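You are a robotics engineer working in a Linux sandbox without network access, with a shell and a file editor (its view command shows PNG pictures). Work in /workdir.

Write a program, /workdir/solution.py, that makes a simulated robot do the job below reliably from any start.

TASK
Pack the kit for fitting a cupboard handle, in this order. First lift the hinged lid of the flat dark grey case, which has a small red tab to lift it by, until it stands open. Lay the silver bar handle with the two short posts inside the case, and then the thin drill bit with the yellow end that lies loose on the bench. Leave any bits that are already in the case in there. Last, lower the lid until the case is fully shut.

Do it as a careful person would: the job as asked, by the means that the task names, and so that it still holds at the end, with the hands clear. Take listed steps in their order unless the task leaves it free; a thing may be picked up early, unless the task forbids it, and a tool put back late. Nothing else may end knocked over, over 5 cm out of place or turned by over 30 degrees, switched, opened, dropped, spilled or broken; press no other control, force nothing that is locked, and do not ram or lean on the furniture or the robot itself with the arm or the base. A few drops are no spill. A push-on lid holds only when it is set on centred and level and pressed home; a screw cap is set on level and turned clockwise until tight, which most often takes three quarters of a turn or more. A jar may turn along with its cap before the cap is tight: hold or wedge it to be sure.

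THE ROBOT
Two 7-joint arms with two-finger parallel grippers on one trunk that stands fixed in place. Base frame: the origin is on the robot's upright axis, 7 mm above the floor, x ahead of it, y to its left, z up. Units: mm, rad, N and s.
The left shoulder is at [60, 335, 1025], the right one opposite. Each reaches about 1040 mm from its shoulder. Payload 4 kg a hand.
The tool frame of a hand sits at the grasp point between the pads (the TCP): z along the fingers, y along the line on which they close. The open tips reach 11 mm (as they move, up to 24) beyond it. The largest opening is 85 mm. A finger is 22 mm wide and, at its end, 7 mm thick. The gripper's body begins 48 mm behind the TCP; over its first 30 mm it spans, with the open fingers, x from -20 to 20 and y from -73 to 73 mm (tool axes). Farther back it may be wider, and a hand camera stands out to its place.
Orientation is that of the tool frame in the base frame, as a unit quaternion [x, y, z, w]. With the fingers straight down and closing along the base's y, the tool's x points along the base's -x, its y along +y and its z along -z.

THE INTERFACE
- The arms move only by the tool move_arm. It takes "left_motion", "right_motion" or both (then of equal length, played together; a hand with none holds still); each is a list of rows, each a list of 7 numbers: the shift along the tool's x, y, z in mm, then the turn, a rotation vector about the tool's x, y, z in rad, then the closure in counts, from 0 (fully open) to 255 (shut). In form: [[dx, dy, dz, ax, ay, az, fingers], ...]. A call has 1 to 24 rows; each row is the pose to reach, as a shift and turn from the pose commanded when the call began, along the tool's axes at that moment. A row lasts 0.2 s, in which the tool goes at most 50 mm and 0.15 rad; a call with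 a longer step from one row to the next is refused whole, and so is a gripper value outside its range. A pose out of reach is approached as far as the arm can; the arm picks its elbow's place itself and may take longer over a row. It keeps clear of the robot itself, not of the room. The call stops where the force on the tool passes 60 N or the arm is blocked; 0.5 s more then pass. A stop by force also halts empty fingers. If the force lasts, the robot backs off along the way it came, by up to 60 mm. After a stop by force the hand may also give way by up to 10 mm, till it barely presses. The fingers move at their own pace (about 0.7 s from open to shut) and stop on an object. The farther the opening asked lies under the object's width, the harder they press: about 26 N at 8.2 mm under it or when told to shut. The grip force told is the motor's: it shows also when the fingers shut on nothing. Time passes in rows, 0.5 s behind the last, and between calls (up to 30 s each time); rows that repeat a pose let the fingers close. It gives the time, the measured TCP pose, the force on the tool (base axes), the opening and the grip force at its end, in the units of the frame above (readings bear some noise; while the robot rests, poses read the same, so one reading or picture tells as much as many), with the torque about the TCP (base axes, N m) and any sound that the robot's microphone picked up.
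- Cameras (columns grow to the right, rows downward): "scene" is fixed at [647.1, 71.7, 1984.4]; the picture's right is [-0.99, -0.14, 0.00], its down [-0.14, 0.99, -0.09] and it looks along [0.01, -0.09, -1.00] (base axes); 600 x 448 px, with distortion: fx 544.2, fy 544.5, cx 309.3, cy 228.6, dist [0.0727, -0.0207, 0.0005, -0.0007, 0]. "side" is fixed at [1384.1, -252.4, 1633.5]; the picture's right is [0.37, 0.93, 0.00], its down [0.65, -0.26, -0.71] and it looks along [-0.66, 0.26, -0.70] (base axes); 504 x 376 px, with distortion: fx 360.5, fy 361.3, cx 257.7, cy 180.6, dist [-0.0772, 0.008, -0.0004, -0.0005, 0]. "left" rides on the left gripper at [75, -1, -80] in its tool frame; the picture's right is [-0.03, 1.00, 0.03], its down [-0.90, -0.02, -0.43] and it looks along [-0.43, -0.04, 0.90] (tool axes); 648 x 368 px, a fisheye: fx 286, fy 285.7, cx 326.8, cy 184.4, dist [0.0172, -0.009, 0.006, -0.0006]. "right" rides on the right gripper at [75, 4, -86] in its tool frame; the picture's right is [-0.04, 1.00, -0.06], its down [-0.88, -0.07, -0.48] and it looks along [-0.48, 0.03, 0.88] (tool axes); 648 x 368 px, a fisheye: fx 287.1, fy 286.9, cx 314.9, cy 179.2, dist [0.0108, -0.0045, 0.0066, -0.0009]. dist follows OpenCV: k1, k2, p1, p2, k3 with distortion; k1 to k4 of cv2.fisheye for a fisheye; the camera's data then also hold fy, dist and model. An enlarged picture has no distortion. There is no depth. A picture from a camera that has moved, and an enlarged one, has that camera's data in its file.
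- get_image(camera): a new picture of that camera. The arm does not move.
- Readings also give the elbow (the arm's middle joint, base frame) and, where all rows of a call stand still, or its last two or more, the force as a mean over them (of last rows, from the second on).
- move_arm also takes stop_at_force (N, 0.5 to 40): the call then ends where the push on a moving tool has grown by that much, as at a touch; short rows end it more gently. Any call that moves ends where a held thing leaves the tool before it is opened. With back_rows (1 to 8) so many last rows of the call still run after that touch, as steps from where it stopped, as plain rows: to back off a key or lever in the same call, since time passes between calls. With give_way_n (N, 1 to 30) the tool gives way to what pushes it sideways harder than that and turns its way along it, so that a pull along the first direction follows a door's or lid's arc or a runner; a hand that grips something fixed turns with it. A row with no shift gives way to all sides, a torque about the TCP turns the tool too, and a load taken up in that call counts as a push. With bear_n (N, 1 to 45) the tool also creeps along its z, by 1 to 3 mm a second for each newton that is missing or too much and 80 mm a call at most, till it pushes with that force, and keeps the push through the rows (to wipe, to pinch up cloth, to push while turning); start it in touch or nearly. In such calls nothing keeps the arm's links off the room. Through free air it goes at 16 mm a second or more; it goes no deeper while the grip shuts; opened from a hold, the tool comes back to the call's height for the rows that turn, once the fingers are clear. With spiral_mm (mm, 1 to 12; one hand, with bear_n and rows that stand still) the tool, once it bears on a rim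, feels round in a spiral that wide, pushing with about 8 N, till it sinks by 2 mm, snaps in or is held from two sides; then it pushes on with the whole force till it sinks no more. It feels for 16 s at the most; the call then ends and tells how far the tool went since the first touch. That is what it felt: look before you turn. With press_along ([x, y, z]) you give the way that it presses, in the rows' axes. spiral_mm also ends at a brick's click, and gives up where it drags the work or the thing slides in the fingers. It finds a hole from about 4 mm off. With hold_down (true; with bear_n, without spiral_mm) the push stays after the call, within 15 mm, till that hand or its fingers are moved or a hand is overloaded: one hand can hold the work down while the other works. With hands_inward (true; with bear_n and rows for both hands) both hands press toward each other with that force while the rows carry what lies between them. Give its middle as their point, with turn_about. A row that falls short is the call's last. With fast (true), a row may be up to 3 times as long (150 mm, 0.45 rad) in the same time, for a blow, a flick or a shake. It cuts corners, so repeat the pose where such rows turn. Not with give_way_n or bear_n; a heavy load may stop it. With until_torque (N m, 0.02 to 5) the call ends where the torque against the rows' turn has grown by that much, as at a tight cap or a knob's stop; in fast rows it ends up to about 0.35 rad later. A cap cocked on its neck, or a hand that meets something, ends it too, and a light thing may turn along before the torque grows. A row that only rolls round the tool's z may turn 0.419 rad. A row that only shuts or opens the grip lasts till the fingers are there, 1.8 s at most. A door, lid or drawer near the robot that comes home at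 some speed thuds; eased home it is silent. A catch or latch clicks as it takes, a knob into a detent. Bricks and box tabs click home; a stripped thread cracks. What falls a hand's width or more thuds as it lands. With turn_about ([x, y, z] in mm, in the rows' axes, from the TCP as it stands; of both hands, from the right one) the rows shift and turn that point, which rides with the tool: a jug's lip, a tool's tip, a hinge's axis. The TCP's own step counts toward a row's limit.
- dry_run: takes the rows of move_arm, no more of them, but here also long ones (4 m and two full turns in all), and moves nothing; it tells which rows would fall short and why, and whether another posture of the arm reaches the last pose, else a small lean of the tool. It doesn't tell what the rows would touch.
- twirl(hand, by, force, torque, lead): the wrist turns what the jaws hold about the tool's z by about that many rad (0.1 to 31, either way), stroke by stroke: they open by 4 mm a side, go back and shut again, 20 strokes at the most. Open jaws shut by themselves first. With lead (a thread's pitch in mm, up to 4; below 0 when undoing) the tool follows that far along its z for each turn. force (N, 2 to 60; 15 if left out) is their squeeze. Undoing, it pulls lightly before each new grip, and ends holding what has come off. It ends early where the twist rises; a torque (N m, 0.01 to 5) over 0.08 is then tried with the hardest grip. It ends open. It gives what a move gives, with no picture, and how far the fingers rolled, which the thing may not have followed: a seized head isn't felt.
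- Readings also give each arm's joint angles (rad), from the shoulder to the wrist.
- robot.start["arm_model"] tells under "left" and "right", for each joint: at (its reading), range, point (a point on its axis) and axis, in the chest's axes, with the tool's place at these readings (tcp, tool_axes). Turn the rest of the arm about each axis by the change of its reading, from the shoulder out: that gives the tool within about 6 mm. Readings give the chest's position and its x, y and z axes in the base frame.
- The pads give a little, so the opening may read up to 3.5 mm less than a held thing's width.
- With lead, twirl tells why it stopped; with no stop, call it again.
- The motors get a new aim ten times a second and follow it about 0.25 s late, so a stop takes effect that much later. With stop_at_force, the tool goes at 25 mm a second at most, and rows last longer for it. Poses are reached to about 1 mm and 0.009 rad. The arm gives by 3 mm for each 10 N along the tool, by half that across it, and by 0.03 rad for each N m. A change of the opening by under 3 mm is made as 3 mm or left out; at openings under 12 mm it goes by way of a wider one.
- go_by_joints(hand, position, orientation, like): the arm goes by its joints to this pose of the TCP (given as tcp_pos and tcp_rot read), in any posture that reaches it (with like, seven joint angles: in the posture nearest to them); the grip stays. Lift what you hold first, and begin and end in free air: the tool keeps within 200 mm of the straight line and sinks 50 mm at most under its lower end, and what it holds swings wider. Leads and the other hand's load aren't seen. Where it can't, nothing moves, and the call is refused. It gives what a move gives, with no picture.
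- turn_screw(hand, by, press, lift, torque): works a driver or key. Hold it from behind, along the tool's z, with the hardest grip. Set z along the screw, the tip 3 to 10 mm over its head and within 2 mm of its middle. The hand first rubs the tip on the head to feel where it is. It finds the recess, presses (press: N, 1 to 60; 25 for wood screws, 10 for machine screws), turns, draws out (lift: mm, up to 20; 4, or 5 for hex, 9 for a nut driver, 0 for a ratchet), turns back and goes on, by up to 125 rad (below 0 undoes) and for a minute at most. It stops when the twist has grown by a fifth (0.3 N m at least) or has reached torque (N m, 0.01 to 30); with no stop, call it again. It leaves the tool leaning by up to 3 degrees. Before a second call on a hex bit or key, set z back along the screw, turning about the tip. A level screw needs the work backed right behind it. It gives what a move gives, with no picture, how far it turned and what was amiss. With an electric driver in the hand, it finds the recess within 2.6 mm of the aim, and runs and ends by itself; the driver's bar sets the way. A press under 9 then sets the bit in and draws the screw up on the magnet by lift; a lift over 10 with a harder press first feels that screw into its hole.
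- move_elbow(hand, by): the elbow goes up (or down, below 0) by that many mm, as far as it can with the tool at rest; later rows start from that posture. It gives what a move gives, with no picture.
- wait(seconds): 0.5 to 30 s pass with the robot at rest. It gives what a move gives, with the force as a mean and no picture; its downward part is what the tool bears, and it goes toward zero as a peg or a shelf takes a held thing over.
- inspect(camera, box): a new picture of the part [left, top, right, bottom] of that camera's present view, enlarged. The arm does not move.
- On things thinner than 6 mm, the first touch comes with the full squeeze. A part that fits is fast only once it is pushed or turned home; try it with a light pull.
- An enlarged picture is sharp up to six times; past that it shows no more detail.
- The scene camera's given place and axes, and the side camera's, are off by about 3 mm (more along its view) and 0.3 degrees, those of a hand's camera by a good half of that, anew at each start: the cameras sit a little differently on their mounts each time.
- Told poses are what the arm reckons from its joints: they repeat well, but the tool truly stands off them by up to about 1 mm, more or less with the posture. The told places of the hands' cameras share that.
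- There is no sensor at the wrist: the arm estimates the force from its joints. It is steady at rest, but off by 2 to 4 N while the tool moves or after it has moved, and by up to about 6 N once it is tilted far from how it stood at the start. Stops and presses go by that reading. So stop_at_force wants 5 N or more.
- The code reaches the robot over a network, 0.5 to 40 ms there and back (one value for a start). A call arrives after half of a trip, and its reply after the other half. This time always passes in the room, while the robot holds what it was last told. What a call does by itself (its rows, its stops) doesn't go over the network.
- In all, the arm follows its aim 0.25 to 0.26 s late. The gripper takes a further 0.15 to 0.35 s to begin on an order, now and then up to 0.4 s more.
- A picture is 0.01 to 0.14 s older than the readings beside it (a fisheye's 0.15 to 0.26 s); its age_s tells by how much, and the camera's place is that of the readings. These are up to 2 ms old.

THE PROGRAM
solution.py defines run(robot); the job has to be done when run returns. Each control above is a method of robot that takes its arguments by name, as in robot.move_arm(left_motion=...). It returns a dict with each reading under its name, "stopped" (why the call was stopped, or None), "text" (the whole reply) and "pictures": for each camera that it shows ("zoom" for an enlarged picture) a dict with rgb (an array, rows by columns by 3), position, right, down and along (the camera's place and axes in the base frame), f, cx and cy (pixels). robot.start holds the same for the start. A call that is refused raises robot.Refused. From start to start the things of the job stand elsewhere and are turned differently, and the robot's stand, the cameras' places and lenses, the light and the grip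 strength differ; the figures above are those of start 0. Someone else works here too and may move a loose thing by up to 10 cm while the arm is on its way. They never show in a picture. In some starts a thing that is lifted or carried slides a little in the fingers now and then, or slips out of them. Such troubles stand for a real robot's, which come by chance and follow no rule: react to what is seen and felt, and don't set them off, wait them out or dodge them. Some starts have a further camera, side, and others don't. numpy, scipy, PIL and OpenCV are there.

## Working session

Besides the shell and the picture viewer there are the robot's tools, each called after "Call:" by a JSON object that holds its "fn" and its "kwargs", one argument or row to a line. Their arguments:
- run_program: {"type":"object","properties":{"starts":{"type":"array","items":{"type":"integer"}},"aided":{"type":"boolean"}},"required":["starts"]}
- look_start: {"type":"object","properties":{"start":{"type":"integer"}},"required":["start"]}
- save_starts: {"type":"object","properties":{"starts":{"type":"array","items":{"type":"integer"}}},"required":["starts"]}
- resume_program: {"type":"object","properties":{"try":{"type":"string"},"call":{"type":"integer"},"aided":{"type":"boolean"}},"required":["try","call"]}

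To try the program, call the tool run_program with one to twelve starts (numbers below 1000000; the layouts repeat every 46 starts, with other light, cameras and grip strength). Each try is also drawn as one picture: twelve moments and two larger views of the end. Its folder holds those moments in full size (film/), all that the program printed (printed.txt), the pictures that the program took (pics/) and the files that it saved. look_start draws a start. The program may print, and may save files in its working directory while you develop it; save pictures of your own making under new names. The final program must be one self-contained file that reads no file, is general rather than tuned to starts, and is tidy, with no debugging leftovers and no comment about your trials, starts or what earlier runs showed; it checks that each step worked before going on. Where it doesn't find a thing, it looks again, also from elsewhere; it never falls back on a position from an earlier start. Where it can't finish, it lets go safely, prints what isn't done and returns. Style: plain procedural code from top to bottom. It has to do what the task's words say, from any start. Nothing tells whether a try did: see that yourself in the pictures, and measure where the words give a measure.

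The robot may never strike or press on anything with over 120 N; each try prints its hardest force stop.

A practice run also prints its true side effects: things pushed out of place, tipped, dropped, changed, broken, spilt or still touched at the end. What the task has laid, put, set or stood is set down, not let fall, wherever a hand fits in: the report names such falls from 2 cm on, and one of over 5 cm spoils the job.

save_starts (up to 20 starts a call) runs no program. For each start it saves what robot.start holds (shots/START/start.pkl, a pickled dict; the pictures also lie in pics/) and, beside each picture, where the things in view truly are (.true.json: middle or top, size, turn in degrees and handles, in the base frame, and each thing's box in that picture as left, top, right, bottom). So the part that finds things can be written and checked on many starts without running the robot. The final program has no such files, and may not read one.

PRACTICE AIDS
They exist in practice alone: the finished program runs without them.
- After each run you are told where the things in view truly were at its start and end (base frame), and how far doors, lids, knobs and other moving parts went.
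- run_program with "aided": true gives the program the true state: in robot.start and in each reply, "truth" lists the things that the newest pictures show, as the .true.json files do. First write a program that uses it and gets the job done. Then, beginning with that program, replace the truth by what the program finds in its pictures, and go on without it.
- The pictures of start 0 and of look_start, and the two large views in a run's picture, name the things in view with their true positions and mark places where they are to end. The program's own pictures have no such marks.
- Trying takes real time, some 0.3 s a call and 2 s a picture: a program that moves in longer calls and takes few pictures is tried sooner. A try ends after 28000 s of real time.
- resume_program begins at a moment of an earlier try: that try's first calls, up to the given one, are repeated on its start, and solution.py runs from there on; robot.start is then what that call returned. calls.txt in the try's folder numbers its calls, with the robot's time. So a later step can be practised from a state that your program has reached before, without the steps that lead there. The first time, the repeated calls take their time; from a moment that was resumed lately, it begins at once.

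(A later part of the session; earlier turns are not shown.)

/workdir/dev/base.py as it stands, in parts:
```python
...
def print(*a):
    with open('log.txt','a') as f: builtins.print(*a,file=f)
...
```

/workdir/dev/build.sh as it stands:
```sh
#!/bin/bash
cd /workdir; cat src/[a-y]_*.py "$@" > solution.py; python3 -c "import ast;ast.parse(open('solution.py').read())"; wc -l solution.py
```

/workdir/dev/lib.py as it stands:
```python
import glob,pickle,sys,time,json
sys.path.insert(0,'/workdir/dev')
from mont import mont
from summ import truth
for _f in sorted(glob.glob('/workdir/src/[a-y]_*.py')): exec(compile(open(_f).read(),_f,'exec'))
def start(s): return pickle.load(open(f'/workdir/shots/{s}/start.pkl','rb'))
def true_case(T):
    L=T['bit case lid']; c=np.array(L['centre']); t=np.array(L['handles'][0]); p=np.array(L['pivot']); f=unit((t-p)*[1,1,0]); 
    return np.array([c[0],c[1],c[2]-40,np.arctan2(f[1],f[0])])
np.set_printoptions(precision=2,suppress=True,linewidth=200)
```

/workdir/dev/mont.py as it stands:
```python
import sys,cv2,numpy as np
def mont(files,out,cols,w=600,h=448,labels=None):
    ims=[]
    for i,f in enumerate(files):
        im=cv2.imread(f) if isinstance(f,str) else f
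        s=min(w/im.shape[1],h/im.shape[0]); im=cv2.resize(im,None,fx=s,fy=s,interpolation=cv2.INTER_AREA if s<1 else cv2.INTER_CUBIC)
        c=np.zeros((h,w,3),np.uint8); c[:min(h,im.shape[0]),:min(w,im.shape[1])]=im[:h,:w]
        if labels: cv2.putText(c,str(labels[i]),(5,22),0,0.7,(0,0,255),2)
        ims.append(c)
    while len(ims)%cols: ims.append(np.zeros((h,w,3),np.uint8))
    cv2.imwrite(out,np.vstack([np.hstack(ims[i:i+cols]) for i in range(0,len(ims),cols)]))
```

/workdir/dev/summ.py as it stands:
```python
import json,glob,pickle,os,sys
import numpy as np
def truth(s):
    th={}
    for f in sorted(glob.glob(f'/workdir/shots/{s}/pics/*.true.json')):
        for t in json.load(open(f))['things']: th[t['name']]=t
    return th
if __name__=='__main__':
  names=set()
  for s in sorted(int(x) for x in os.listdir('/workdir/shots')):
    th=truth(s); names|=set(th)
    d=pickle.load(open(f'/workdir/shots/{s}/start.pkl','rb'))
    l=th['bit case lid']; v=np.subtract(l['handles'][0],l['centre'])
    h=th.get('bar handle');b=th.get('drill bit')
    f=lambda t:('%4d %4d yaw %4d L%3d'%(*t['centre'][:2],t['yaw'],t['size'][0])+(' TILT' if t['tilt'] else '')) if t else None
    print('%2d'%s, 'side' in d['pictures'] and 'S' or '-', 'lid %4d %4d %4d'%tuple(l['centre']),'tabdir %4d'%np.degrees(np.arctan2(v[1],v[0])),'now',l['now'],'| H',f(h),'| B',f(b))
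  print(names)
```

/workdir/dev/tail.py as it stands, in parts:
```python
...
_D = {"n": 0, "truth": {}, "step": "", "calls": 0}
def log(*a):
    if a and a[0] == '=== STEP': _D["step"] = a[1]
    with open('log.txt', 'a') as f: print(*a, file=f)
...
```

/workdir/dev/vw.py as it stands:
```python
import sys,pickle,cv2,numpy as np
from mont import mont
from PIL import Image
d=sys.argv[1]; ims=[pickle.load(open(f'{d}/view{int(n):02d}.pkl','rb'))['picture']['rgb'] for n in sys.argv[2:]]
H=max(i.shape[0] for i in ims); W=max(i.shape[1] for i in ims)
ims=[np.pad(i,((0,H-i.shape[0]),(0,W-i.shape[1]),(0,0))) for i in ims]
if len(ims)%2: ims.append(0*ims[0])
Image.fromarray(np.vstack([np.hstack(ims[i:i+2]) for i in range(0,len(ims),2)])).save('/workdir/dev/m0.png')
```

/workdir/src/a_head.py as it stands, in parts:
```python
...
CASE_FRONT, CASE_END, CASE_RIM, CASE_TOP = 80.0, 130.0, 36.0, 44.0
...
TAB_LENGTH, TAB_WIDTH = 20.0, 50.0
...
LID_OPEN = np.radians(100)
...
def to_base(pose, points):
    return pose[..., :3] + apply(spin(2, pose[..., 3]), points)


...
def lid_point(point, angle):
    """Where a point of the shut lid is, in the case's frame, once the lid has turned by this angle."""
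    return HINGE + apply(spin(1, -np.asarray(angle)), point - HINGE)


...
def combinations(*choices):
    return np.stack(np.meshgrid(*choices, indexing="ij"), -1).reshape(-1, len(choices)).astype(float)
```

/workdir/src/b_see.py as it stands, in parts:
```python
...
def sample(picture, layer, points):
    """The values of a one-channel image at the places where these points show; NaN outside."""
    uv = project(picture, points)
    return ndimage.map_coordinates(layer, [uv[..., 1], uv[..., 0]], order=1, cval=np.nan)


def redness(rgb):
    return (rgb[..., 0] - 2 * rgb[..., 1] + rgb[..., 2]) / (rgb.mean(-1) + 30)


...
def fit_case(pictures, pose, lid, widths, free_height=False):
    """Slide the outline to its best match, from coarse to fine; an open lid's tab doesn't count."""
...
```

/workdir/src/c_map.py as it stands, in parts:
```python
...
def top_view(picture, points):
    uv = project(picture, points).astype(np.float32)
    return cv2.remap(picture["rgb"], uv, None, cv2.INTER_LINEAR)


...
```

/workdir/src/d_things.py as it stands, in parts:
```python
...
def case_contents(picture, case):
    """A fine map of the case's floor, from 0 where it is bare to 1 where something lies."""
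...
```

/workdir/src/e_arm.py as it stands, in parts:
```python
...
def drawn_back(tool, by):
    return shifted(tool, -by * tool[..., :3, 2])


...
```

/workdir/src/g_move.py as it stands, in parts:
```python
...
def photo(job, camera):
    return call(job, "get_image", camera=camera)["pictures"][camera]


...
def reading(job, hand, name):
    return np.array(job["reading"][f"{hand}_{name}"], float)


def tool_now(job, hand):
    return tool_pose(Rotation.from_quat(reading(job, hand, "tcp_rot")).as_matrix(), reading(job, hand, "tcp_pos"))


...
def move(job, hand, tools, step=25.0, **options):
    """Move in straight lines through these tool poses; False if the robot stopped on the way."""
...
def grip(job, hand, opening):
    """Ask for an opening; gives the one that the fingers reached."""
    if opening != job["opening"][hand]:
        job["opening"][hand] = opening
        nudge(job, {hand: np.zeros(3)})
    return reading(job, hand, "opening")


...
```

```bash
cd /workdir; n=$(grep -n "^lift" runs/020_start85/log.txt | sed -n '1p' | cut -d: -f1); sed -n "$((n-16)),\$p" runs/020_start85/log.txt | sed 's/  */ /g' | cut -c1-150
```

```text
 26 go_b l n0 t68 [ 545.1 224. 1017.7] F [ 1.2 -2.2 3.1] w 68.3 0.1 q [ 0.2 0.5 0. 1.6 -0.8 1.3 2.2] {'dq': 0.01} 
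 27 go_b l n0 t69 [539. 222.1 951. ] F [ 0.5 -1.3 0.5] w 68.3 0.0 q [ 0.2 0.7 -0. 1.6 -0.8 1.3 2.2] {'dq': 0.0} 
 28 move l n1 t70 [539.1 222.2 951. ] F [ 0.5 -1.3 0.5] w 85.1 0.0 q [ 0.2 0.6 -0. 1.6 -0.8 1.3 2.2] 
 PIC 9 left T case [542. 263. 850. -94.] lid -0.0 H [759. 83.4 850. -87. ] B [ 522.1 -161. 850. 4. ]
match [0.3 0.9]
check_case ['left'] -> True case [543.8 263.3 849.6 -93.9] real 145
 30 move l n1 t72 [539.1 222.2 951. ] F [ 0.6 -1.2 0.5] w 62.4 0.0 q [ 0.2 0.6 -0. 1.6 -0.8 1.3 2.2] 
 31 move l n2 t73 [538.7 187.6 920.9] F [-0.3 -0.5 2.5] w 62.4 0.1 q [ 0.2 0.7 -0. 1.6 -0.8 1.2 2.2] 
 32 move l n12 t76 [538. 176.3 902.1] F [ 0. -0.6 0.7] w 62.4 0.0 q [ 0.2 0.7 -0.1 1.6 -0.8 1.1 2.3] {'stop_at_force': 12} 
 33 move l n1 t77 [537.6 176. 902.2] F [-0.9 -0.3 0.5] w 50.2 24.1 q [ 0.2 0.7 -0.1 1.6 -0.8 1.1 2.3] 
take_shut_tab ['left'] -> True case [543.9 265.3 849.6 -93.9] real 158
 34 move l n1 t78 [537.6 176.6 906.2] F [ 0.3 1.1 -2.9] w 50.2 24.2 q [ 0.2 0.7 -0.1 1.6 -0.8 1.1 2.3] 
 35 go_b r n0 t86 [533.6 108.9 916.8] F [1.6 0.3 4.6] w 85.1 0.0 q [ 0.3 0.8 0. 1.7 1.6 0.9 -2.4] {'dq': 0.02} 
 36 move r n1 t87 [533.2 109. 917.3] F [ 0.4 -0.5 4.7] w 0.0 18.7 q [ 0.3 0.8 0. 1.7 1.6 0.9 -2.4] 
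 37 move r n3 t88 [533.4 109.3 877. ] F [1.9 0.5 4.6] w 0.0 19.5 q [ 0.3 0.9 0. 1.7 1.7 0.9 -2.5] 
 38 move r n9 t91 [536.6 154.6 877.4] F [ 1.5 -0.8 3. ] w 0.0 19.6 q [ 0.4 0.9 0.1 1.6 1.7 0.9 -2.5] {'stop_at_force': 12} 
lift 0.0 push 0.0 [0. 0. 0.] [0. 0. 0.] [0. 0. 0.]
 39 move l n1 t91 [538.8 175. 905.4] F [ 1.3 6.3 -3.1] w 50.2 23.4 q [ 0.2 0.7 -0.1 1.6 -0.8 1.1 2.3] 
 39 move r n1 t91 [537.7 156.2 876.8] F [ 0.7 -7.1 4.6] w 0.0 14.4 q [ 0.4 0.9 0.1 1.6 1.7 0.9 -2.5] 
lift 0.8 push 6.3 [ 1.3 -0.2 -0.8] [ 1.1 1.6 -0.6] [-0.8 -6.3 1.6]
 40 move l n1 t92 [539.8 175.4 904.3] F [ 2.5 12.4 -3.1] w 50.2 23.8 q [ 0.2 0.7 -0. 1.6 -0.8 1.1 2.2] 
 40 move r n1 t92 [538.9 156.7 875.9] F [ -0.1 -11.7 5.2] w 0.0 13.7 q [ 0.4 0.9 0.1 1.6 1.7 0.8 -2.5] 
lift 0.8 push 11.0 [ 2.3 0.2 -1.9] [ 2.3 2.1 -1.5] [ -1.6 -10.9 2.2]
 41 move l n1 t93 [540.3 175.3 904.3] F [ 2.5 17.2 -2.7] w 50.2 23.8 q [ 0.2 0.7 -0. 1.6 -0.8 1.1 2.2] 
 41 move r n1 t93 [539.3 157. 875.8] F [ 0.3 -16.7 5.9] w 0.0 13.9 q [ 0.4 0.9 0.1 1.6 1.7 0.8 -2.5] 
lift 0.4 push 15.9 [ 2.8 0.1 -1.9] [ 2.7 2.4 -1.6] [ -1.2 -15.9 2.9]
 42 move l n1 t94 [539.9 173.4 907.2] F [ 1.7 16.6 -2.6] w 50.2 23.8 q [ 0.2 0.7 -0. 1.6 -0.8 1.1 2.2] 
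 42 move r n1 t94 [538.8 158.6 876.4] F [ 1.7 -18.2 4. ] w 0.0 13.5 q [ 0.4 0.9 0.1 1.6 1.7 0.8 -2.5] 
lift 0.3 push 17.3 [ 2.4 -1.8 1. ] [ 2.2 4. -1. ] [ 0.2 -17.4 1. ]
 43 move l n1 t94 [538.9 173.5 909.3] F [ 2. 16.2 -3.7] w 50.2 23.8 q [ 0.2 0.7 -0. 1.6 -0.8 1.1 2.2] 
 43 move r n1 t94 [537.8 160.1 878.2] F [ 3.5 -18.4 4.7] w 0.0 13.7 q [ 0.4 0.9 0.1 1.6 1.7 0.8 -2.5] 
lift 1.4 push 17.4 [ 1.4 -1.7 3.1] [1.2 5.5 0.8] [ 2. -17.6 1.7]
 44 move l n1 t95 [538.3 172.8 910.9] F [ 1.9 16.2 -5. ] w 50.2 23.9 q [ 0.2 0.7 -0. 1.6 -0.8 1.1 2.2] 
 44 move r n1 t95 [537.4 160.1 879.4] F [ 2.5 -16.9 6.9] w 0.0 13.9 q [ 0.4 0.9 0.1 1.6 1.7 0.8 -2.5] 
lift 2.7 push 16.0 [ 0.8 -2.4 4.7] [0.8 5.5 2. ] [ 1. -16.1 3.9]
 45 move l n1 t96 [538.7 172.4 912.5] F [ 1.1 16.9 -7. ] w 50.2 23.8 q [ 0.1 0.7 -0. 1.6 -0.8 1.1 2.2] 
 45 move r n1 t96 [537.6 160.3 880.1] F [ 2.3 -16.5 8.4] w 0.0 14.6 q [ 0.4 0.9 0.1 1.7 1.7 0.8 -2.5] 
lift 4.7 push 15.6 [ 1.2 -2.8 6.3] [1. 5.7 2.7] [ 0.8 -15.7 5.4]
 46 move l n1 t96 [538. 169.6 914.5] F [ 0.4 13.1 -8.4] w 50.2 22.8 q [ 0.1 0.7 -0.1 1.6 -0.8 1.1 2.2] 
 46 move r n1 t96 [536.8 161.1 878.5] F [ 3.5 -15.4 8.9] w 0.0 14.6 q [ 0.4 0.9 0.1 1.7 1.7 0.8 -2.5] 
lift 6.1 push 14.4 [ 0.5 -5.6 8.3] [0.2 6.5 1.1] [ 2. -14.6 5.9]
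 47 move l n1 t97 [536.9 160.9 922.5] F [0. 0.9 5. ] w 0.0 19.6 q [ 0.1 0.7 -0.1 1.6 -0.8 1.1 2.2] ['stopped in row 1 (left hand): the held thing left
 47 move r n1 t97 [529.7 169.2 873.9] F [ 3.2 -2.3 1.2] w 0.0 19.1 q [ 0.4 0.9 0.1 1.6 1.7 0.8 -2.5] ['stopped in row 1 (left hand): the held thing le
release_catch ['left'] -> False case [543.9 265.3 849.6 -93.9] real 223
```

```bash
cd /workdir; for r in 011_start85 013_start109 014_start85; do echo "#### $r"; n=$(grep -n "^def run" runs/$r/solution.py | tail -1 | cut -d: -f1); sed -n "$n,\$p" runs/$r/solution.py | cut -c1-200 | head -48; done; ls dev
```

```text
#### 011_start85
def run(robot):
    S.clear(); upd(robot.start)
    T=things(robot.start)
    L=T['bit case lid']; piv=np.array(L['pivot']); tab=np.array(L['handles'][0])
    f=unit((tab-piv)*[1,1,0]); ax=np.cross(f,UP)
    h,o=('left','right')
    F=lambda k:np.array(S['r'][k+'_force'])
    for k,s in (('left',1),('right',-1)):
        p,R=pose(k); goto(robot,k,[(np.array([450,300*s,1150.]),R)]); unwind(robot,k)
    t=np.radians(0)
    G=frame(-UP*np.cos(t)-f*np.sin(t),ax)
    if G[:,0]@f>0: G=frame(G[:,2],-ax)
    g=tab+f*3-G[:,2]*8
    goto(robot,h,[(g-G[:,2]*100,G),(g-G[:,2]*30,G)],grip=counts(70))
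    goto(robot,h,[(g,G)],step=10)
    r=goto(robot,h,[(g,G)],grip=255); print('grip',r[h+'_finger_force'])
    e=np.radians(28)
    H=frame(-UP*np.sin(e)-f*np.cos(e),ax)
    if H[2,0]<0: H=frame(H[:,2],-ax)
    wall=tab-f*10-UP*17
    c=wall-H[:,2]*24-H[:,0]*11
    goto(robot,o,[(c+UP*70+f*80,H),(c+f*30,H)],grip=255); goto(robot,o,[(c+f*4,H)],step=10); B0=F(o)
    def st(tag):
        t=things(robot.get_image(camera=h)); L=t['bit case lid']; d=np.array(L['handles'][0])-pose(h)[0]; d2=np.array(L['handles'][0])-pose(o)[0]
        print(tag,'A f %.1f z %.1f | B f %.1f z %.1f | tab-A f %.1f z %.1f | tab-B f %.1f z %.1f | now %s tabz %.0f w %.1f G %.1f'%(F(h)@f,F(h)[2],F(o)@f,F(o)[2],d@f,d[2],d2@f,d2[2],L['now'],L['handle
        return L['now']
    st('0'); robot.get_image(camera='side'); robot.get_image(camera=o)
    goto(robot,o,[(c-f*12,H)],step=4,hold=2); st('P')
    for d in (8,16,24,32):
        goto(robot,h,[(g+UP*d,G)],step=4,hold=2)
        if st('up%d'%d)>2: break
    goto(robot,h,[(g,G)],step=4,hold=2)
    for d in range(20,75,7):
        r=goto(robot,o,[(c-f*d,H)],step=4,hold=2); st('in%d'%d)
        if r['stopped'] or r[h+'_opening']<40: break
#### 013_start109
def run(robot):
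    S.clear(); upd(robot.start)
    T=things(robot.start)
    L=T['bit case lid']; piv=np.array(L['pivot']); tab=np.array(L['handles'][0])
    f=unit((tab-piv)*[1,1,0]); ax=np.cross(f,UP)
    h,o=('left','right')
    F=lambda k:np.array(S['r'][k+'_force'])
    for k,s in (('left',1),('right',-1)):
        R=frame(-UP,np.array([0,-1.,0])); like=[0,.3,0,1.2,0,1.6,0]
        r=upd(robot.go_by_joints(hand=k,position=[480,280*s,1150],orientation=[float(x) for x in Rot.from_matrix(R).as_quat()],like=like)); print(notes(r),r['time_s'],r[k+'_tcp_pos'],r[k+'_joint angle
    out=[]
    for y,w in ((UP,0),(np.array([0.6,-0.8,0]),0),(np.array([0.6,-0.8,0]),50)):
        R=frame(np.array([0.8,0.6,0]),y); p=np.array([800,100,1050.]); goto(robot,o,[(p,R)],grip=counts(w))
        out.append((pose(o),zoom(robot,'scene',p-R[:,2]*130,250)['pictures']['zoom']))
    pickle.dump(out,open('hand.pkl','wb'))
    goto(robot,o,[(np.array([600,0,1000.]),frame(np.array([0.3,0.6,-0.6]),np.array([1.,-0.5,0])))])
    t=np.radians(-25)
    G=frame(-UP*np.cos(t)-f*np.sin(t),ax)
    if G[:,0]@f>0: G=frame(G[:,2],-ax)
    n=f*np.cos(t)-UP*np.sin(t); corner=tab-f*10+UP*4; g=corner+n*13.5+G[:,2]*((tab+f*10-UP*4-corner)@G[:,2]+3-21)
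    goto(robot,h,[(g-G[:,2]*100,G),(g-G[:,2]*30,G)],grip=counts(70))
    goto(robot,h,[(g,G)],step=10)
    r=goto(robot,h,[(g,G)],grip=255); print('grip',r[h+'_finger_force'])
    e=np.radians(28)
    H=frame(-UP*np.sin(e)-f*np.cos(e),ax)
    if H[2,0]<0: H=frame(H[:,2],-ax)
    wall=tab-f*10-UP*15
    c=wall-H[:,2]*24-H[:,0]*11
    goto(robot,o,[(c+UP*70+f*80,H),(c+f*30,H)],grip=255); goto(robot,o,[(c+f*4,H)],step=10)
    zoom(robot,'side',tab+UP*80+f*60,260); zoom(robot,'scene',tab+UP*80+f*60,260)
    goto(robot,o,[(c-f*28,H)],step=4); state(robot,'P',h,o)
    r=goto(robot,h,[(g+UP*24,G)],step=2); state(robot,'up',h,o)
    goto(robot,o,[(c+f*30,H)],step=5); goto(robot,o,[(c+f*130+UP*150,H)])
    def arc(a0,a1):
        ps=[]
        for a in np.linspace(a0,a1,max(2,int(abs(a1-a0)/4)))[1:]:
            Q=Rot.from_rotvec(ax*np.radians(a)).as_matrix(); ps.append((piv+Q@(tab+f*2-piv)+(g-tab-f*2),G))
        return goto(robot,h,ps)
    goto(robot,h,[S[h+'cmd']],grip=counts(46))
    arc(8,40); state(robot,'40',h)
    goto(robot,h,[S[h+'cmd']],grip=counts(60)); state(robot,'let go',h); r=upd(robot.wait(seconds=5)); now,_=state(robot,'waited',h); print(notes(r))
    arc(40,now); goto(robot,h,[S[h+'cmd']],grip=counts(46))
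    arc(now,99); goto(robot,h,[S[h+'cmd']],grip=counts(70)); state(robot,'open',h)
    p,R=S[h+'cmd']; goto(robot,h,[(p-f*100+UP*100,R)])
    zoom(robot,'scene',tab-f*90,200)
    r=robot.get_image(camera=o); print([(x['name'],x.get('centre'),x.get('size'),x.get('yaw'),x.get('tilt')) for x in r['truth'] if x['name']=='drill bit'])
    goto(robot,h,[(p+UP*50,R),(p,R)]); goto(robot,h,[S[h+'cmd']],grip=counts(46))
    arc(99,4); state(robot,'4',h); arc(4,1);  state(robot,'1',h); goto(robot,h,[S[h+'cmd']],grip=counts(70)); state(robot,'let go',h)
#### 014_start85
def run(robot):
    S.clear(); upd(robot.start)
    T=things(robot.start)
    L=T['bit case lid']; piv=np.array(L['pivot']); tab=np.array(L['handles'][0])
    f=unit((tab-piv)*[1,1,0]); ax=np.cross(f,UP)
    h,o=('left','right')
    F=lambda k:np.array(S['r'][k+'_force'])
    for k,s in (('left',1),('right',-1)):
        R=frame(-UP,np.array([0,-1.,0])); like=[0,.3,0,1.2,0,1.6,0]
        r=upd(robot.go_by_joints(hand=k,position=[480,280*s,1150],orientation=[float(x) for x in Rot.from_matrix(R).as_quat()],like=like)); print(notes(r),r['time_s'],r[k+'_tcp_pos'],r[k+'_joint angle
    t=np.radians(-25)
    G=frame(-UP*np.cos(t)-f*np.sin(t),ax)
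    if G[:,0]@f>0: G=frame(G[:,2],-ax)
    n=f*np.cos(t)-UP*np.sin(t); corner=tab-f*10+UP*4; g=corner+n*13.5+G[:,2]*((tab+f*10-UP*4-corner)@G[:,2]+3-21)
    goto(robot,h,[(g-G[:,2]*100,G),(g-G[:,2]*30,G)],grip=counts(70))
    goto(robot,h,[(g,G)],step=10)
    r=goto(robot,h,[(g,G)],grip=255); print('grip',r[h+'_finger_force'])
    e=np.radians(28)
    H=frame(-UP*np.sin(e)-f*np.cos(e),ax)
    if H[2,0]<0: H=frame(H[:,2],-ax)
    wall=tab-f*10-UP*15
    c=wall-H[:,2]*24-H[:,0]*11
    goto(robot,o,[(c+UP*70+f*80,H),(c+f*30,H)],grip=255); goto(robot,o,[(c+f*4,H)],step=10)
    A0,B0=F(h),F(o); pa,pb=pose(h)[0],pose(o)[0]; ca,cb=g.copy(),c+f*4
    for k in range(30):
        lift=-(F(h)-A0)[2]; push=(F(o)-B0)@f; rise=(pose(h)[0]-pa)[2]; back=(pose(h)[0]-pa)@-f
        print('lift %.1f push %.1f D %.1f rise %.1f brise %.1f back %.1f | cmd up %.1f out %.1f in %.1f'%(lift,push,(F(o)-B0)[2],rise,(pose(o)[0]-pb)[2],back,(ca-g)[2],(ca-g)@f,(c-cb)@f))
        if rise>14 and lift<6: break
        gap=np.clip((max(18,10+lift)-push)*0.5,-2,5)
        da=f*gap*0.7+UP*(3 if push>12 and rise<15 else 0); db=-f*gap*1.3
        if rise>=10 and lift>=6: da=da+f*2; db=db-f*2
        r=upd(robot.move_arm(left_motion=[[*map(float,G.T@da),0,0,0,255]],right_motion=[[*map(float,H.T@db),0,0,0,255]]))
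        ca=ca+da; cb=cb+db
        if notes(r): print(notes(r))
        if r['stopped']: return
    S[h+'cmd']=(ca,G); S[o+'cmd']=(cb,H); state(robot,'up',h,o)
    r=upd(robot.move_arm(left_motion=[[*map(float,G.T@(g+UP*24-ca)*k/5),0,0,0,255] for k in range(1,6)],right_motion=[[*map(float,H.T@(c+f*5-cb)*k/5),0,0,0,255] for k in range(1,6)]))
    S[h+'cmd']=(g+UP*24,G); S[o+'cmd']=(c+f*5,H)
    goto(robot,o,[(c+f*30,H)],step=5); goto(robot,o,[(c+f*130+UP*150,H)])
    def arc(a0,a1):
        ps=[]
        for a in np.linspace(a0,a1,max(2,int(abs(a1-a0)/4)))[1:]:
            Q=Rot.from_rotvec(ax*np.radians(a)).as_matrix(); ps.append((piv+Q@(tab+f*2-piv)+(g-tab-f*2),G))
        return goto(robot,h,ps)
    goto(robot,h,[S[h+'cmd']],grip=counts(46))
    arc(8,40); state(robot,'40',h)
    goto(robot,h,[S[h+'cmd']],grip=counts(60)); state(robot,'let go',h); r=upd(robot.wait(seconds=5)); now,_=state(robot,'waited',h); print(notes(r))
    arc(40,now); goto(robot,h,[S[h+'cmd']],grip=counts(46))
aid.py
base.py
build.sh
cf.sh
e1.py
e2.py
e3.py
e4.py
e5.py
e6.py
e7.py
e8.py
e9.py
ed.py
lg.sh
lib.py
m0.png
m1.png
mont.py
pj.py
pw.py
summ.py
t.py
t2.py
tail.py
v0.py
v1.py
vw.py
x1.py
x2.py
```

```bash
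cd /workdir; head -4 runs/014_start85/printed.txt | cut -c1-150; sed -n '32,42p' runs/014_start85/printed.txt | cut -c1-150;  cut -c1-150 runs/011_start85/printed.txt | head -20; for d in runs/020_*; do grep -h -B1 "take_shut_tab" $d/log.txt | tail -2 | head -1 | sed 's/.* w \([0-9. ]*\) q.*/\1/' | tr '\n' ';'; done
```

```text
50.0 32.0;50.0 34.0;50.0 29.9;49.9 43.9;49.9 21.5;49.9 38.3;50.0 27.4;49.9 25.5;50.0 24.7;49.9 22.9;50.1 23.2;50.2 24.1;
```

```bash
cd /workdir; head -12 runs/014_start85/log.txt | cut -c1-150; sed -n '33,42p' runs/014_start85/log.txt | cut -c1-150;  cut -c1-150 runs/011_start85/log.txt | head -20
```

```text
[] 9.6 [479.8, 280.2, 1150.3] [0.12, 0.265, 0.007, 1.215, 0.0, 1.663, -0.115]
[] 17.5 [480.1, -280.0, 1150.1] [0.119, 0.265, 0.005, 1.213, -0.003, 1.663, -0.113]
grip 24.4
lift -0.0 push 0.0 D 0.0 rise 0.0 brise 0.0 back 0.0 | cmd up 0.0 out 0.0 in -4.0
lift 0.3 push 2.7 D 0.0 rise -0.3 brise 0.2 back -1.3 | cmd up 0.0 out 3.5 in 2.5
lift 1.2 push 13.2 D 1.8 rise -0.2 brise 0.1 back 0.6 | cmd up 0.0 out 7.0 in 9.0
lift 7.1 push 17.9 D 2.8 rise 0.1 brise -0.1 back 2.3 | cmd up 3.0 out 8.7 in 12.1
lift 9.9 push 18.8 D 4.0 rise 2.0 brise 1.6 back 2.8 | cmd up 6.0 out 8.7 in 12.2
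lift 12.5 push 18.9 D 5.9 rise 4.4 brise 3.4 back 3.1 | cmd up 9.0 out 9.1 in 12.9
lift 9.0 push 18.6 D 5.3 rise 8.6 brise 1.7 back -0.2 | cmd up 12.0 out 10.4 in 15.3
lift 10.7 push 16.9 D 6.2 rise 10.6 brise 3.2 back 0.3 | cmd up 15.0 out 10.5 in 15.5
lift 13.0 push 22.6 D 8.5 rise 12.3 brise 4.7 back 1.9 | cmd up 18.0 out 13.8 in 19.9
lift 15.2 push 29.4 D 10.3 rise 15.4 brise 7.4 back -5.5 | cmd up 24.0 out 30.1 in 14.2
up F [11.8, 29.7, -13.9] O [-8.0, -29.0, 15.7] w 50.2 now 0.1 tilt 3 piv [563 489 894] -15.0
40 F [0.3, -1.8, -1.1] O None w 50.2 now 0.0 tilt 40 piv [564 496 883] -15.0
let go F [1.4, -0.9, 1.6] O None w 60.4 now -0.0 tilt 0 piv [559 477 894] -15.0
waited F [1.4, -0.9, 1.6] O None w 60.4 now -0.0 tilt 0 piv [559 477 894] -15.0
[]
open F [-0.6, -0.1, 2.3] O None w 70.3 now -0.0 tilt 88 piv [584 554 851] -16.0
NOTE ['left hand out of reach, approached as far as the arm can: row 1 (row 1: joint 6 at its end (1 is at the shoulder); short by 14.0 mm and 0.0 rad
SHORT left [-1.99733826e+02 -6.91256574e-02  4.02402360e+01] [-0.616, 0.887, -0.452, 0.48, -0.026, 2.065, -1.028]
[('drill bit', [565.0, -158.0, 858.0], [120.0, 16.0, 16.0], 4.0, 0)]
grip 23.6
0 A f -2.4 z 0.7 | B f 4.0 z 4.4 | tab-A f -3.6 z -7.5 | tab-B f -22.6 z 14.3 | now 0.0 tabz 0 w 49.5 G 23.6
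P A f -11.3 z 0.5 | B f 13.8 z 8.4 | tab-A f -3.5 z -7.3 | tab-B f -15.9 z 11.8 | now 0.0 tabz 0 w 49.5 G 23.5
up8 A f -12.1 z -10.5 | B f 13.1 z 11.8 | tab-A f -3.6 z -7.9 | tab-B f -16.2 z 11.3 | now 0.0 tabz 3 w 49.5 G 24.5
up16 A f -13.4 z -12.9 | B f 13.3 z 13.8 | tab-A f -4.0 z -7.3 | tab-B f -16.5 z 17.0 | now 0.0 tabz 10 w 49.5 G 23.8
up24 A f -7.8 z 0.0 | B f 7.8 z 6.9 | tab-A f -5.4 z -7.2 | tab-B f -15.4 z 39.1 | now 7.9 tabz 24 w 49.5 G 24.2
in20 A f -12.9 z 15.4 | B f 19.9 z 4.2 | tab-A f -5.7 z -8.2 | tab-B f -14.7 z 26.6 | now 2.4 tabz 7 w 49.5 G 23.5
in27 A f -18.4 z 13.6 | B f 23.3 z 4.7 | tab-A f -5.6 z -8.1 | tab-B f -14.6 z 26.4 | now 2.3 tabz 7 w 49.5 G 23.4
in34 A f -26.5 z 11.9 | B f 31.6 z 5.0 | tab-A f -6.6 z -7.8 | tab-B f -14.5 z 26.8 | now 2.3 tabz 7 w 49.5 G 23.3
in41 A f -30.4 z 10.2 | B f 36.1 z 5.2 | tab-A f -7.5 z -7.6 | tab-B f -14.1 z 26.8 | now 2.4 tabz 7 w 49.5 G 23.6
in48 A f -36.1 z 11.4 | B f 38.6 z 6.4 | tab-A f -8.5 z -7.7 | tab-B f -13.9 z 26.8 | now 2.4 tabz 7 w 49.5 G 24.1
in55 A f -39.3 z 11.6 | B f 45.0 z 10.3 | tab-A f -9.4 z -7.8 | tab-B f -14.5 z 26.6 | now 2.5 tabz 7 w 49.5 G 23.4
SHORT right [ 0.26582004 28.83812653  4.35489399] [1.082, 1.068, 0.518, 1.457, -2.304, 0.841, 2.232]
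in62 A f -43.4 z 12.0 | B f 51.8 z 16.4 | tab-A f -9.7 z -7.6 | tab-B f -14.3 z 26.8 | now 2.5 tabz 7 w 49.5 G 23.8
STOPPED stopped in row 3 (right hand): the force on the tool passed its limit at 62 N (the readings are from after the stop) (hand on the other arm); 
NOTE ['stops so far: 1, the hardest at 62 N', 'stopped in row 3 (right hand): the force on the tool passed its limit at 62 N (the readings are from af
in69 A f -0.5 z 4.5 | B f 2.5 z 3.2 | tab-A f -13.3 z -6.6 | tab-B f -15.8 z 27.8 | now 2.5 tabz 8 w 49.5 G 23.4
```

```bash
cd /workdir/dev; python3 vw.py ../runs/018_start17 2 3 5 7
```

```text
(no output)
```

View /workdir/dev/m0.png

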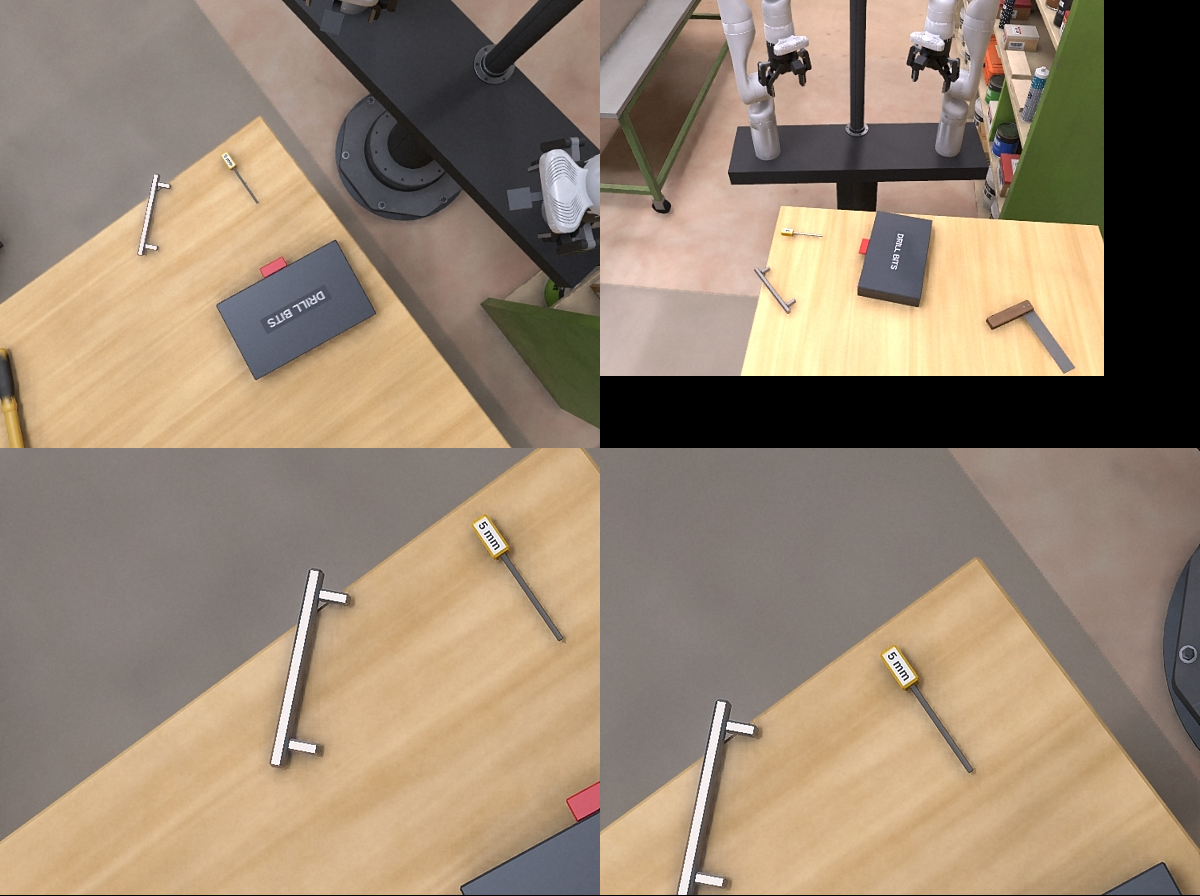

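```bash
cd /workdir/dev; cat > ct.py <<'E'
from lib import *
import re
from PIL import Image
rows=[]
for d in sys.argv[1:]:
    L=open(d+'/log.txt').read().split('\n'); ns=[]
    for i,l in enumerate(L):
        if l.startswith('look_into_case'): ns.append(int([x for x in L[:i] if 'PIC' in x][-1].split()[1]))
    row=[]
    for n in ([ns[0]]+ns[-2:]):
        v=pickle.load(open(f'{d}/view{n:02d}.pkl','rb')); p=v['picture']; c=fit_case([p],v['case'],LID_OPEN,(10,5,1.5))
        pts=to_base(c,combinations(np.arange(-72,73,1),np.arange(-122,123,1),[12])).reshape(145,245,3)
        m=case_contents(p,c); m=cv2.resize((np.clip(m/max(1,m.max()),0,1)*255).astype(np.uint8),(245,145))
        row+= [top_view(p,pts),np.dstack([m]*3)]
    rows.append(np.pad(np.hstack(row),((0,6),(0,0),(0,0)),constant_values=128))
Image.fromarray(np.vstack(rows)).save('m0.png')
E
python3 ct.py ../runs/018_start{14,17,38,40}
```

```text
(no output)
```

View /workdir/dev/m0.png

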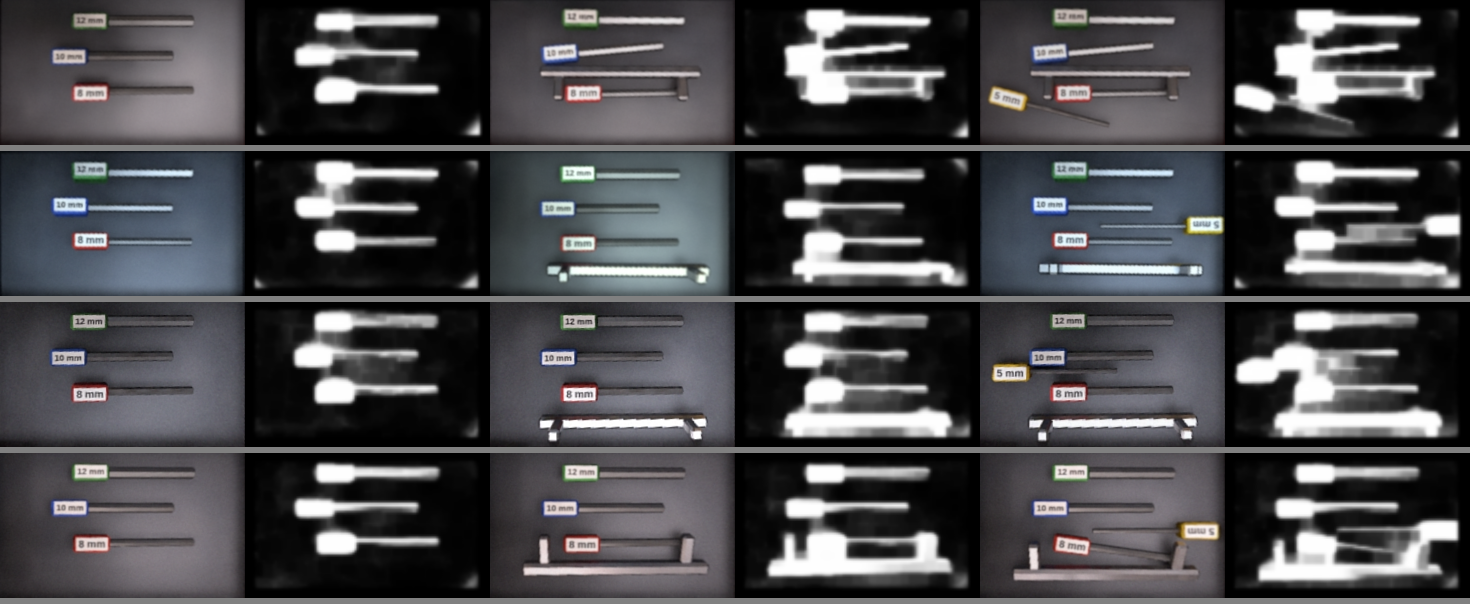

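```bash
cd /workdir; cat > dev/x1.py <<'E'
def run(robot):
    _D.update({"n": 0, "truth": {}, "step": "", "calls": 0, "all": []})
    job = {"robot": robot, "reading": dict(robot.start), "opening": {'left': 0, 'right': 0}, "out": {'left'}, "lid": 0.0, "kit": {}, "rest": {}, "sector": {}, "trail": []}
    h = 'left'
    def st(tag):
        photo(job, h); log('X', tag, _D['truth']['bar handle'], reading(job, h, 'tcp_pos'), reading(job, h, 'opening'))
    st('touch'); grip(job, h, 20); st('open')
    for i in range(4):
        move(job, h, [drawn_back(tool_now(job, h), 11)], step=12); st('back')
E
dev/build.sh dev/tail.py dev/x1.py
```

```text
1434 solution.py
```

Call:
{"fn": "resume_program", "kwargs": {
  "try": "018_start38",
  "call": 101,
  "aided": true
}}

```text
start 38: the program ran to its end; ended at 209 s after 11 calls; force stops 0; side effects: bit case was pushed out of place; picture: runs/021_start38/film.png
truly, at the start (base frame, mm): bit case lid middle [775.0, 171.0, 891.0], turned to -0.0 degrees (shut 0.0, open 100.0); bar handle middle [746.0, -135.0, 857.0], turned -104.0 degrees; bit case top [775.0, 170.0, 855.0], turned 157.0 degrees; drill bit middle [746.0, 7.0, 859.0], turned -36.0 degrees
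truly, at the end (base frame, mm): bit case lid middle [644.0, 259.0, 977.0], turned to 98.7 degrees (shut 0.0, open 100.0); bar handle middle [679.0, 128.0, 874.0], turned 11.0 degrees; bit case top [660.0, 171.0, 855.0], turned 10.0 degrees; drill bit middle [743.0, 5.0, 859.0], turned -48.0 degrees; drill bit middle [673.0, 156.0, 862.0], turned 10.0 degrees; bit case middle [660.0, 171.0, 869.0], turned 10.0 degrees; drill bit middle [647.0, 186.0, 862.0], turned 11.0 degrees; drill bit middle [660.0, 224.0, 862.0], turned 11.0 degrees; try square middle [871.0, 532.0, 857.0], turned 68.0 degrees
truly, parts that move: bit case lid turns from 0 (shut) to 100 (open) degrees: -0 at the start, -0 to 98.7 on the way, 98.7 at the end
```

```bash
cd /workdir; grep "^X" runs/021_start38/log.txt | sed 's/  */ /g' | cut -c1-330; cd dev; python3 vw.py ../runs/021_start38 1 2 3 6
```

```text
X touch {'name': 'bar handle', 'centre': [676.0, 146.0, 875.0], 'size': [166.0, 37.0, 12.0], 'yaw': 11.0, 'tilt': 8, 'foot_top_z': [865.0, 885.0]} [676.9 131.2 894.9] 11.5
X open {'name': 'bar handle', 'centre': [679.0, 128.0, 874.0], 'size': [166.0, 37.0, 12.0], 'yaw': 11.0, 'tilt': 90, 'foot_top_z': [855.0, 892.0]} [676.8 131.1 895.5] 19.9
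X back {'name': 'bar handle', 'centre': [679.0, 128.0, 874.0], 'size': [166.0, 37.0, 12.0], 'yaw': 11.0, 'tilt': 90, 'foot_top_z': [855.0, 892.0]} [672.5 128.6 906.1] 19.9
X back {'name': 'bar handle', 'centre': [679.0, 128.0, 874.0], 'size': [166.0, 37.0, 12.0], 'yaw': 11.0, 'tilt': 90, 'foot_top_z': [855.0, 892.0]} [669.8 126.4 916. ] 19.9
X back {'name': 'bar handle', 'centre': [679.0, 128.0, 874.0], 'size': [166.0, 37.0, 12.0], 'yaw': 11.0, 'tilt': 90, 'foot_top_z': [855.0, 892.0]} [666.2 124.8 926.2] 19.9
X back {'name': 'bar handle', 'centre': [679.0, 128.0, 874.0], 'size': [166.0, 37.0, 12.0], 'yaw': 11.0, 'tilt': 90, 'foot_top_z': [855.0, 892.0]} [662.2 122.1 936.3] 19.9
```

View /workdir/dev/m0.png

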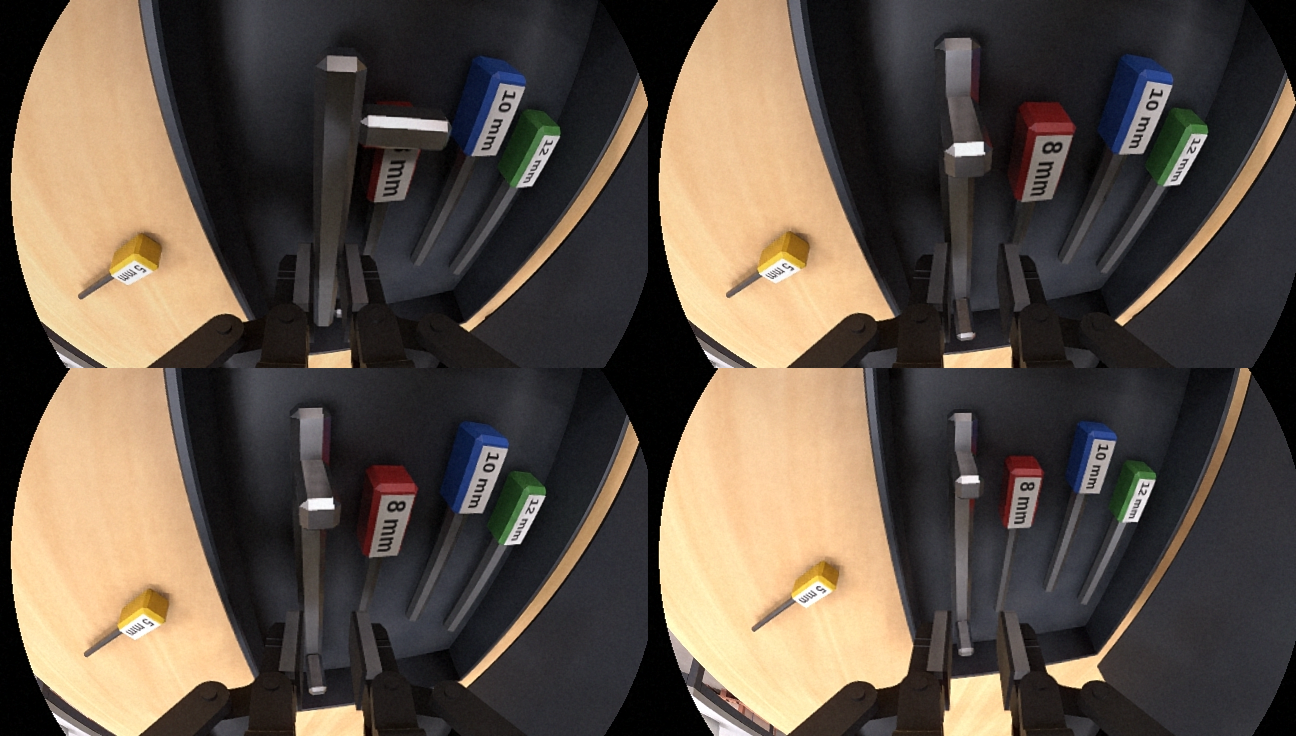

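```bash
cd /workdir/dev; cat > sl.py <<'E'
from lib import *
def lid_angle(picture, case):
    degrees = np.arange(50, 115, 0.5)
    across = combinations([CASE_FRONT + TAB_LENGTH / 2], [-16, 0, 16], [(CASE_RIM + CASE_TOP) / 2])
    points = to_base(case, lid_point(across, np.radians(degrees)[:, None]))
    r = sample(picture, redness(cv2.GaussianBlur(picture["rgb"].astype(np.float32), (0, 0), 2)), points).min(1)
    red = r > 0.3
    return (np.median(degrees[red]) if red.sum() > 2 else 0), red.sum(), np.nanmax(r), np.nanmedian(r)
for d in sorted(glob.glob('../runs/018_*')):
    L=open(d+'/log.txt').read().split('\n')
    for i,l in enumerate(L):
        if l.startswith('lid seen'):
            x=[x for x in L[:i] if 'PIC' in x][-1]; n=int(x.split()[1]); v=pickle.load(open(f'{d}/view{n:02d}.pkl','rb'))
            tc=np.array([float(u) for u in x.split('T case [')[1].split(']')[0].split()])/[1,1,1,57.3]
            print(d[-8:],n,x.split('lid ')[1][:5],l[:16],np.array(lid_angle(v['picture'],v['case'])),lid_angle(v['picture'],tc)[0])
E
python3 sl.py; python3 - <<'E'
import sys; sys.path.insert(0,'/workdir/dev')
from summ import truth
print({truth(s)['bit case lid'].get('now') for s in range(60)}, {truth(s)['bar handle'].get('tilt') for s in range(60)},{truth(s)['drill bit'].get('tilt') for s in range(60)})
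E
```

```text
_start14 13 94.4  lid seen 97 0.93 [97.25 16.    0.87 -0.17] 94.0
_start14 25 94.4  lid seen 94 0.88 [94.   19.    0.88 -0.17] 94.0
_start17 10 95.6  lid seen 96 0.90 [88.   59.    0.73  0.17] 83.25
_start17 18 95.6  lid seen 93 0.90 [ 75.25 102.     0.69   0.55] 75.25
_start38 11 98.7  lid seen 98 0.94 [97.75 22.    0.9   0.06] 98.25
_start38 24 98.7  lid seen 98 0.94 [97.   25.    0.85  0.06] 97.25
_start40 11 93.6  lid seen 99 0.69 [98.25  8.    0.91  0.06] 94.5
_start40 23 93.6  lid seen 95 0.50 [95.    7.    0.88  0.05] 94.0
8_start9 14 94.8  lid seen 97 0.90 [90.   51.    0.78  0.07] 87.0
{-0.0} {0} {0}
```

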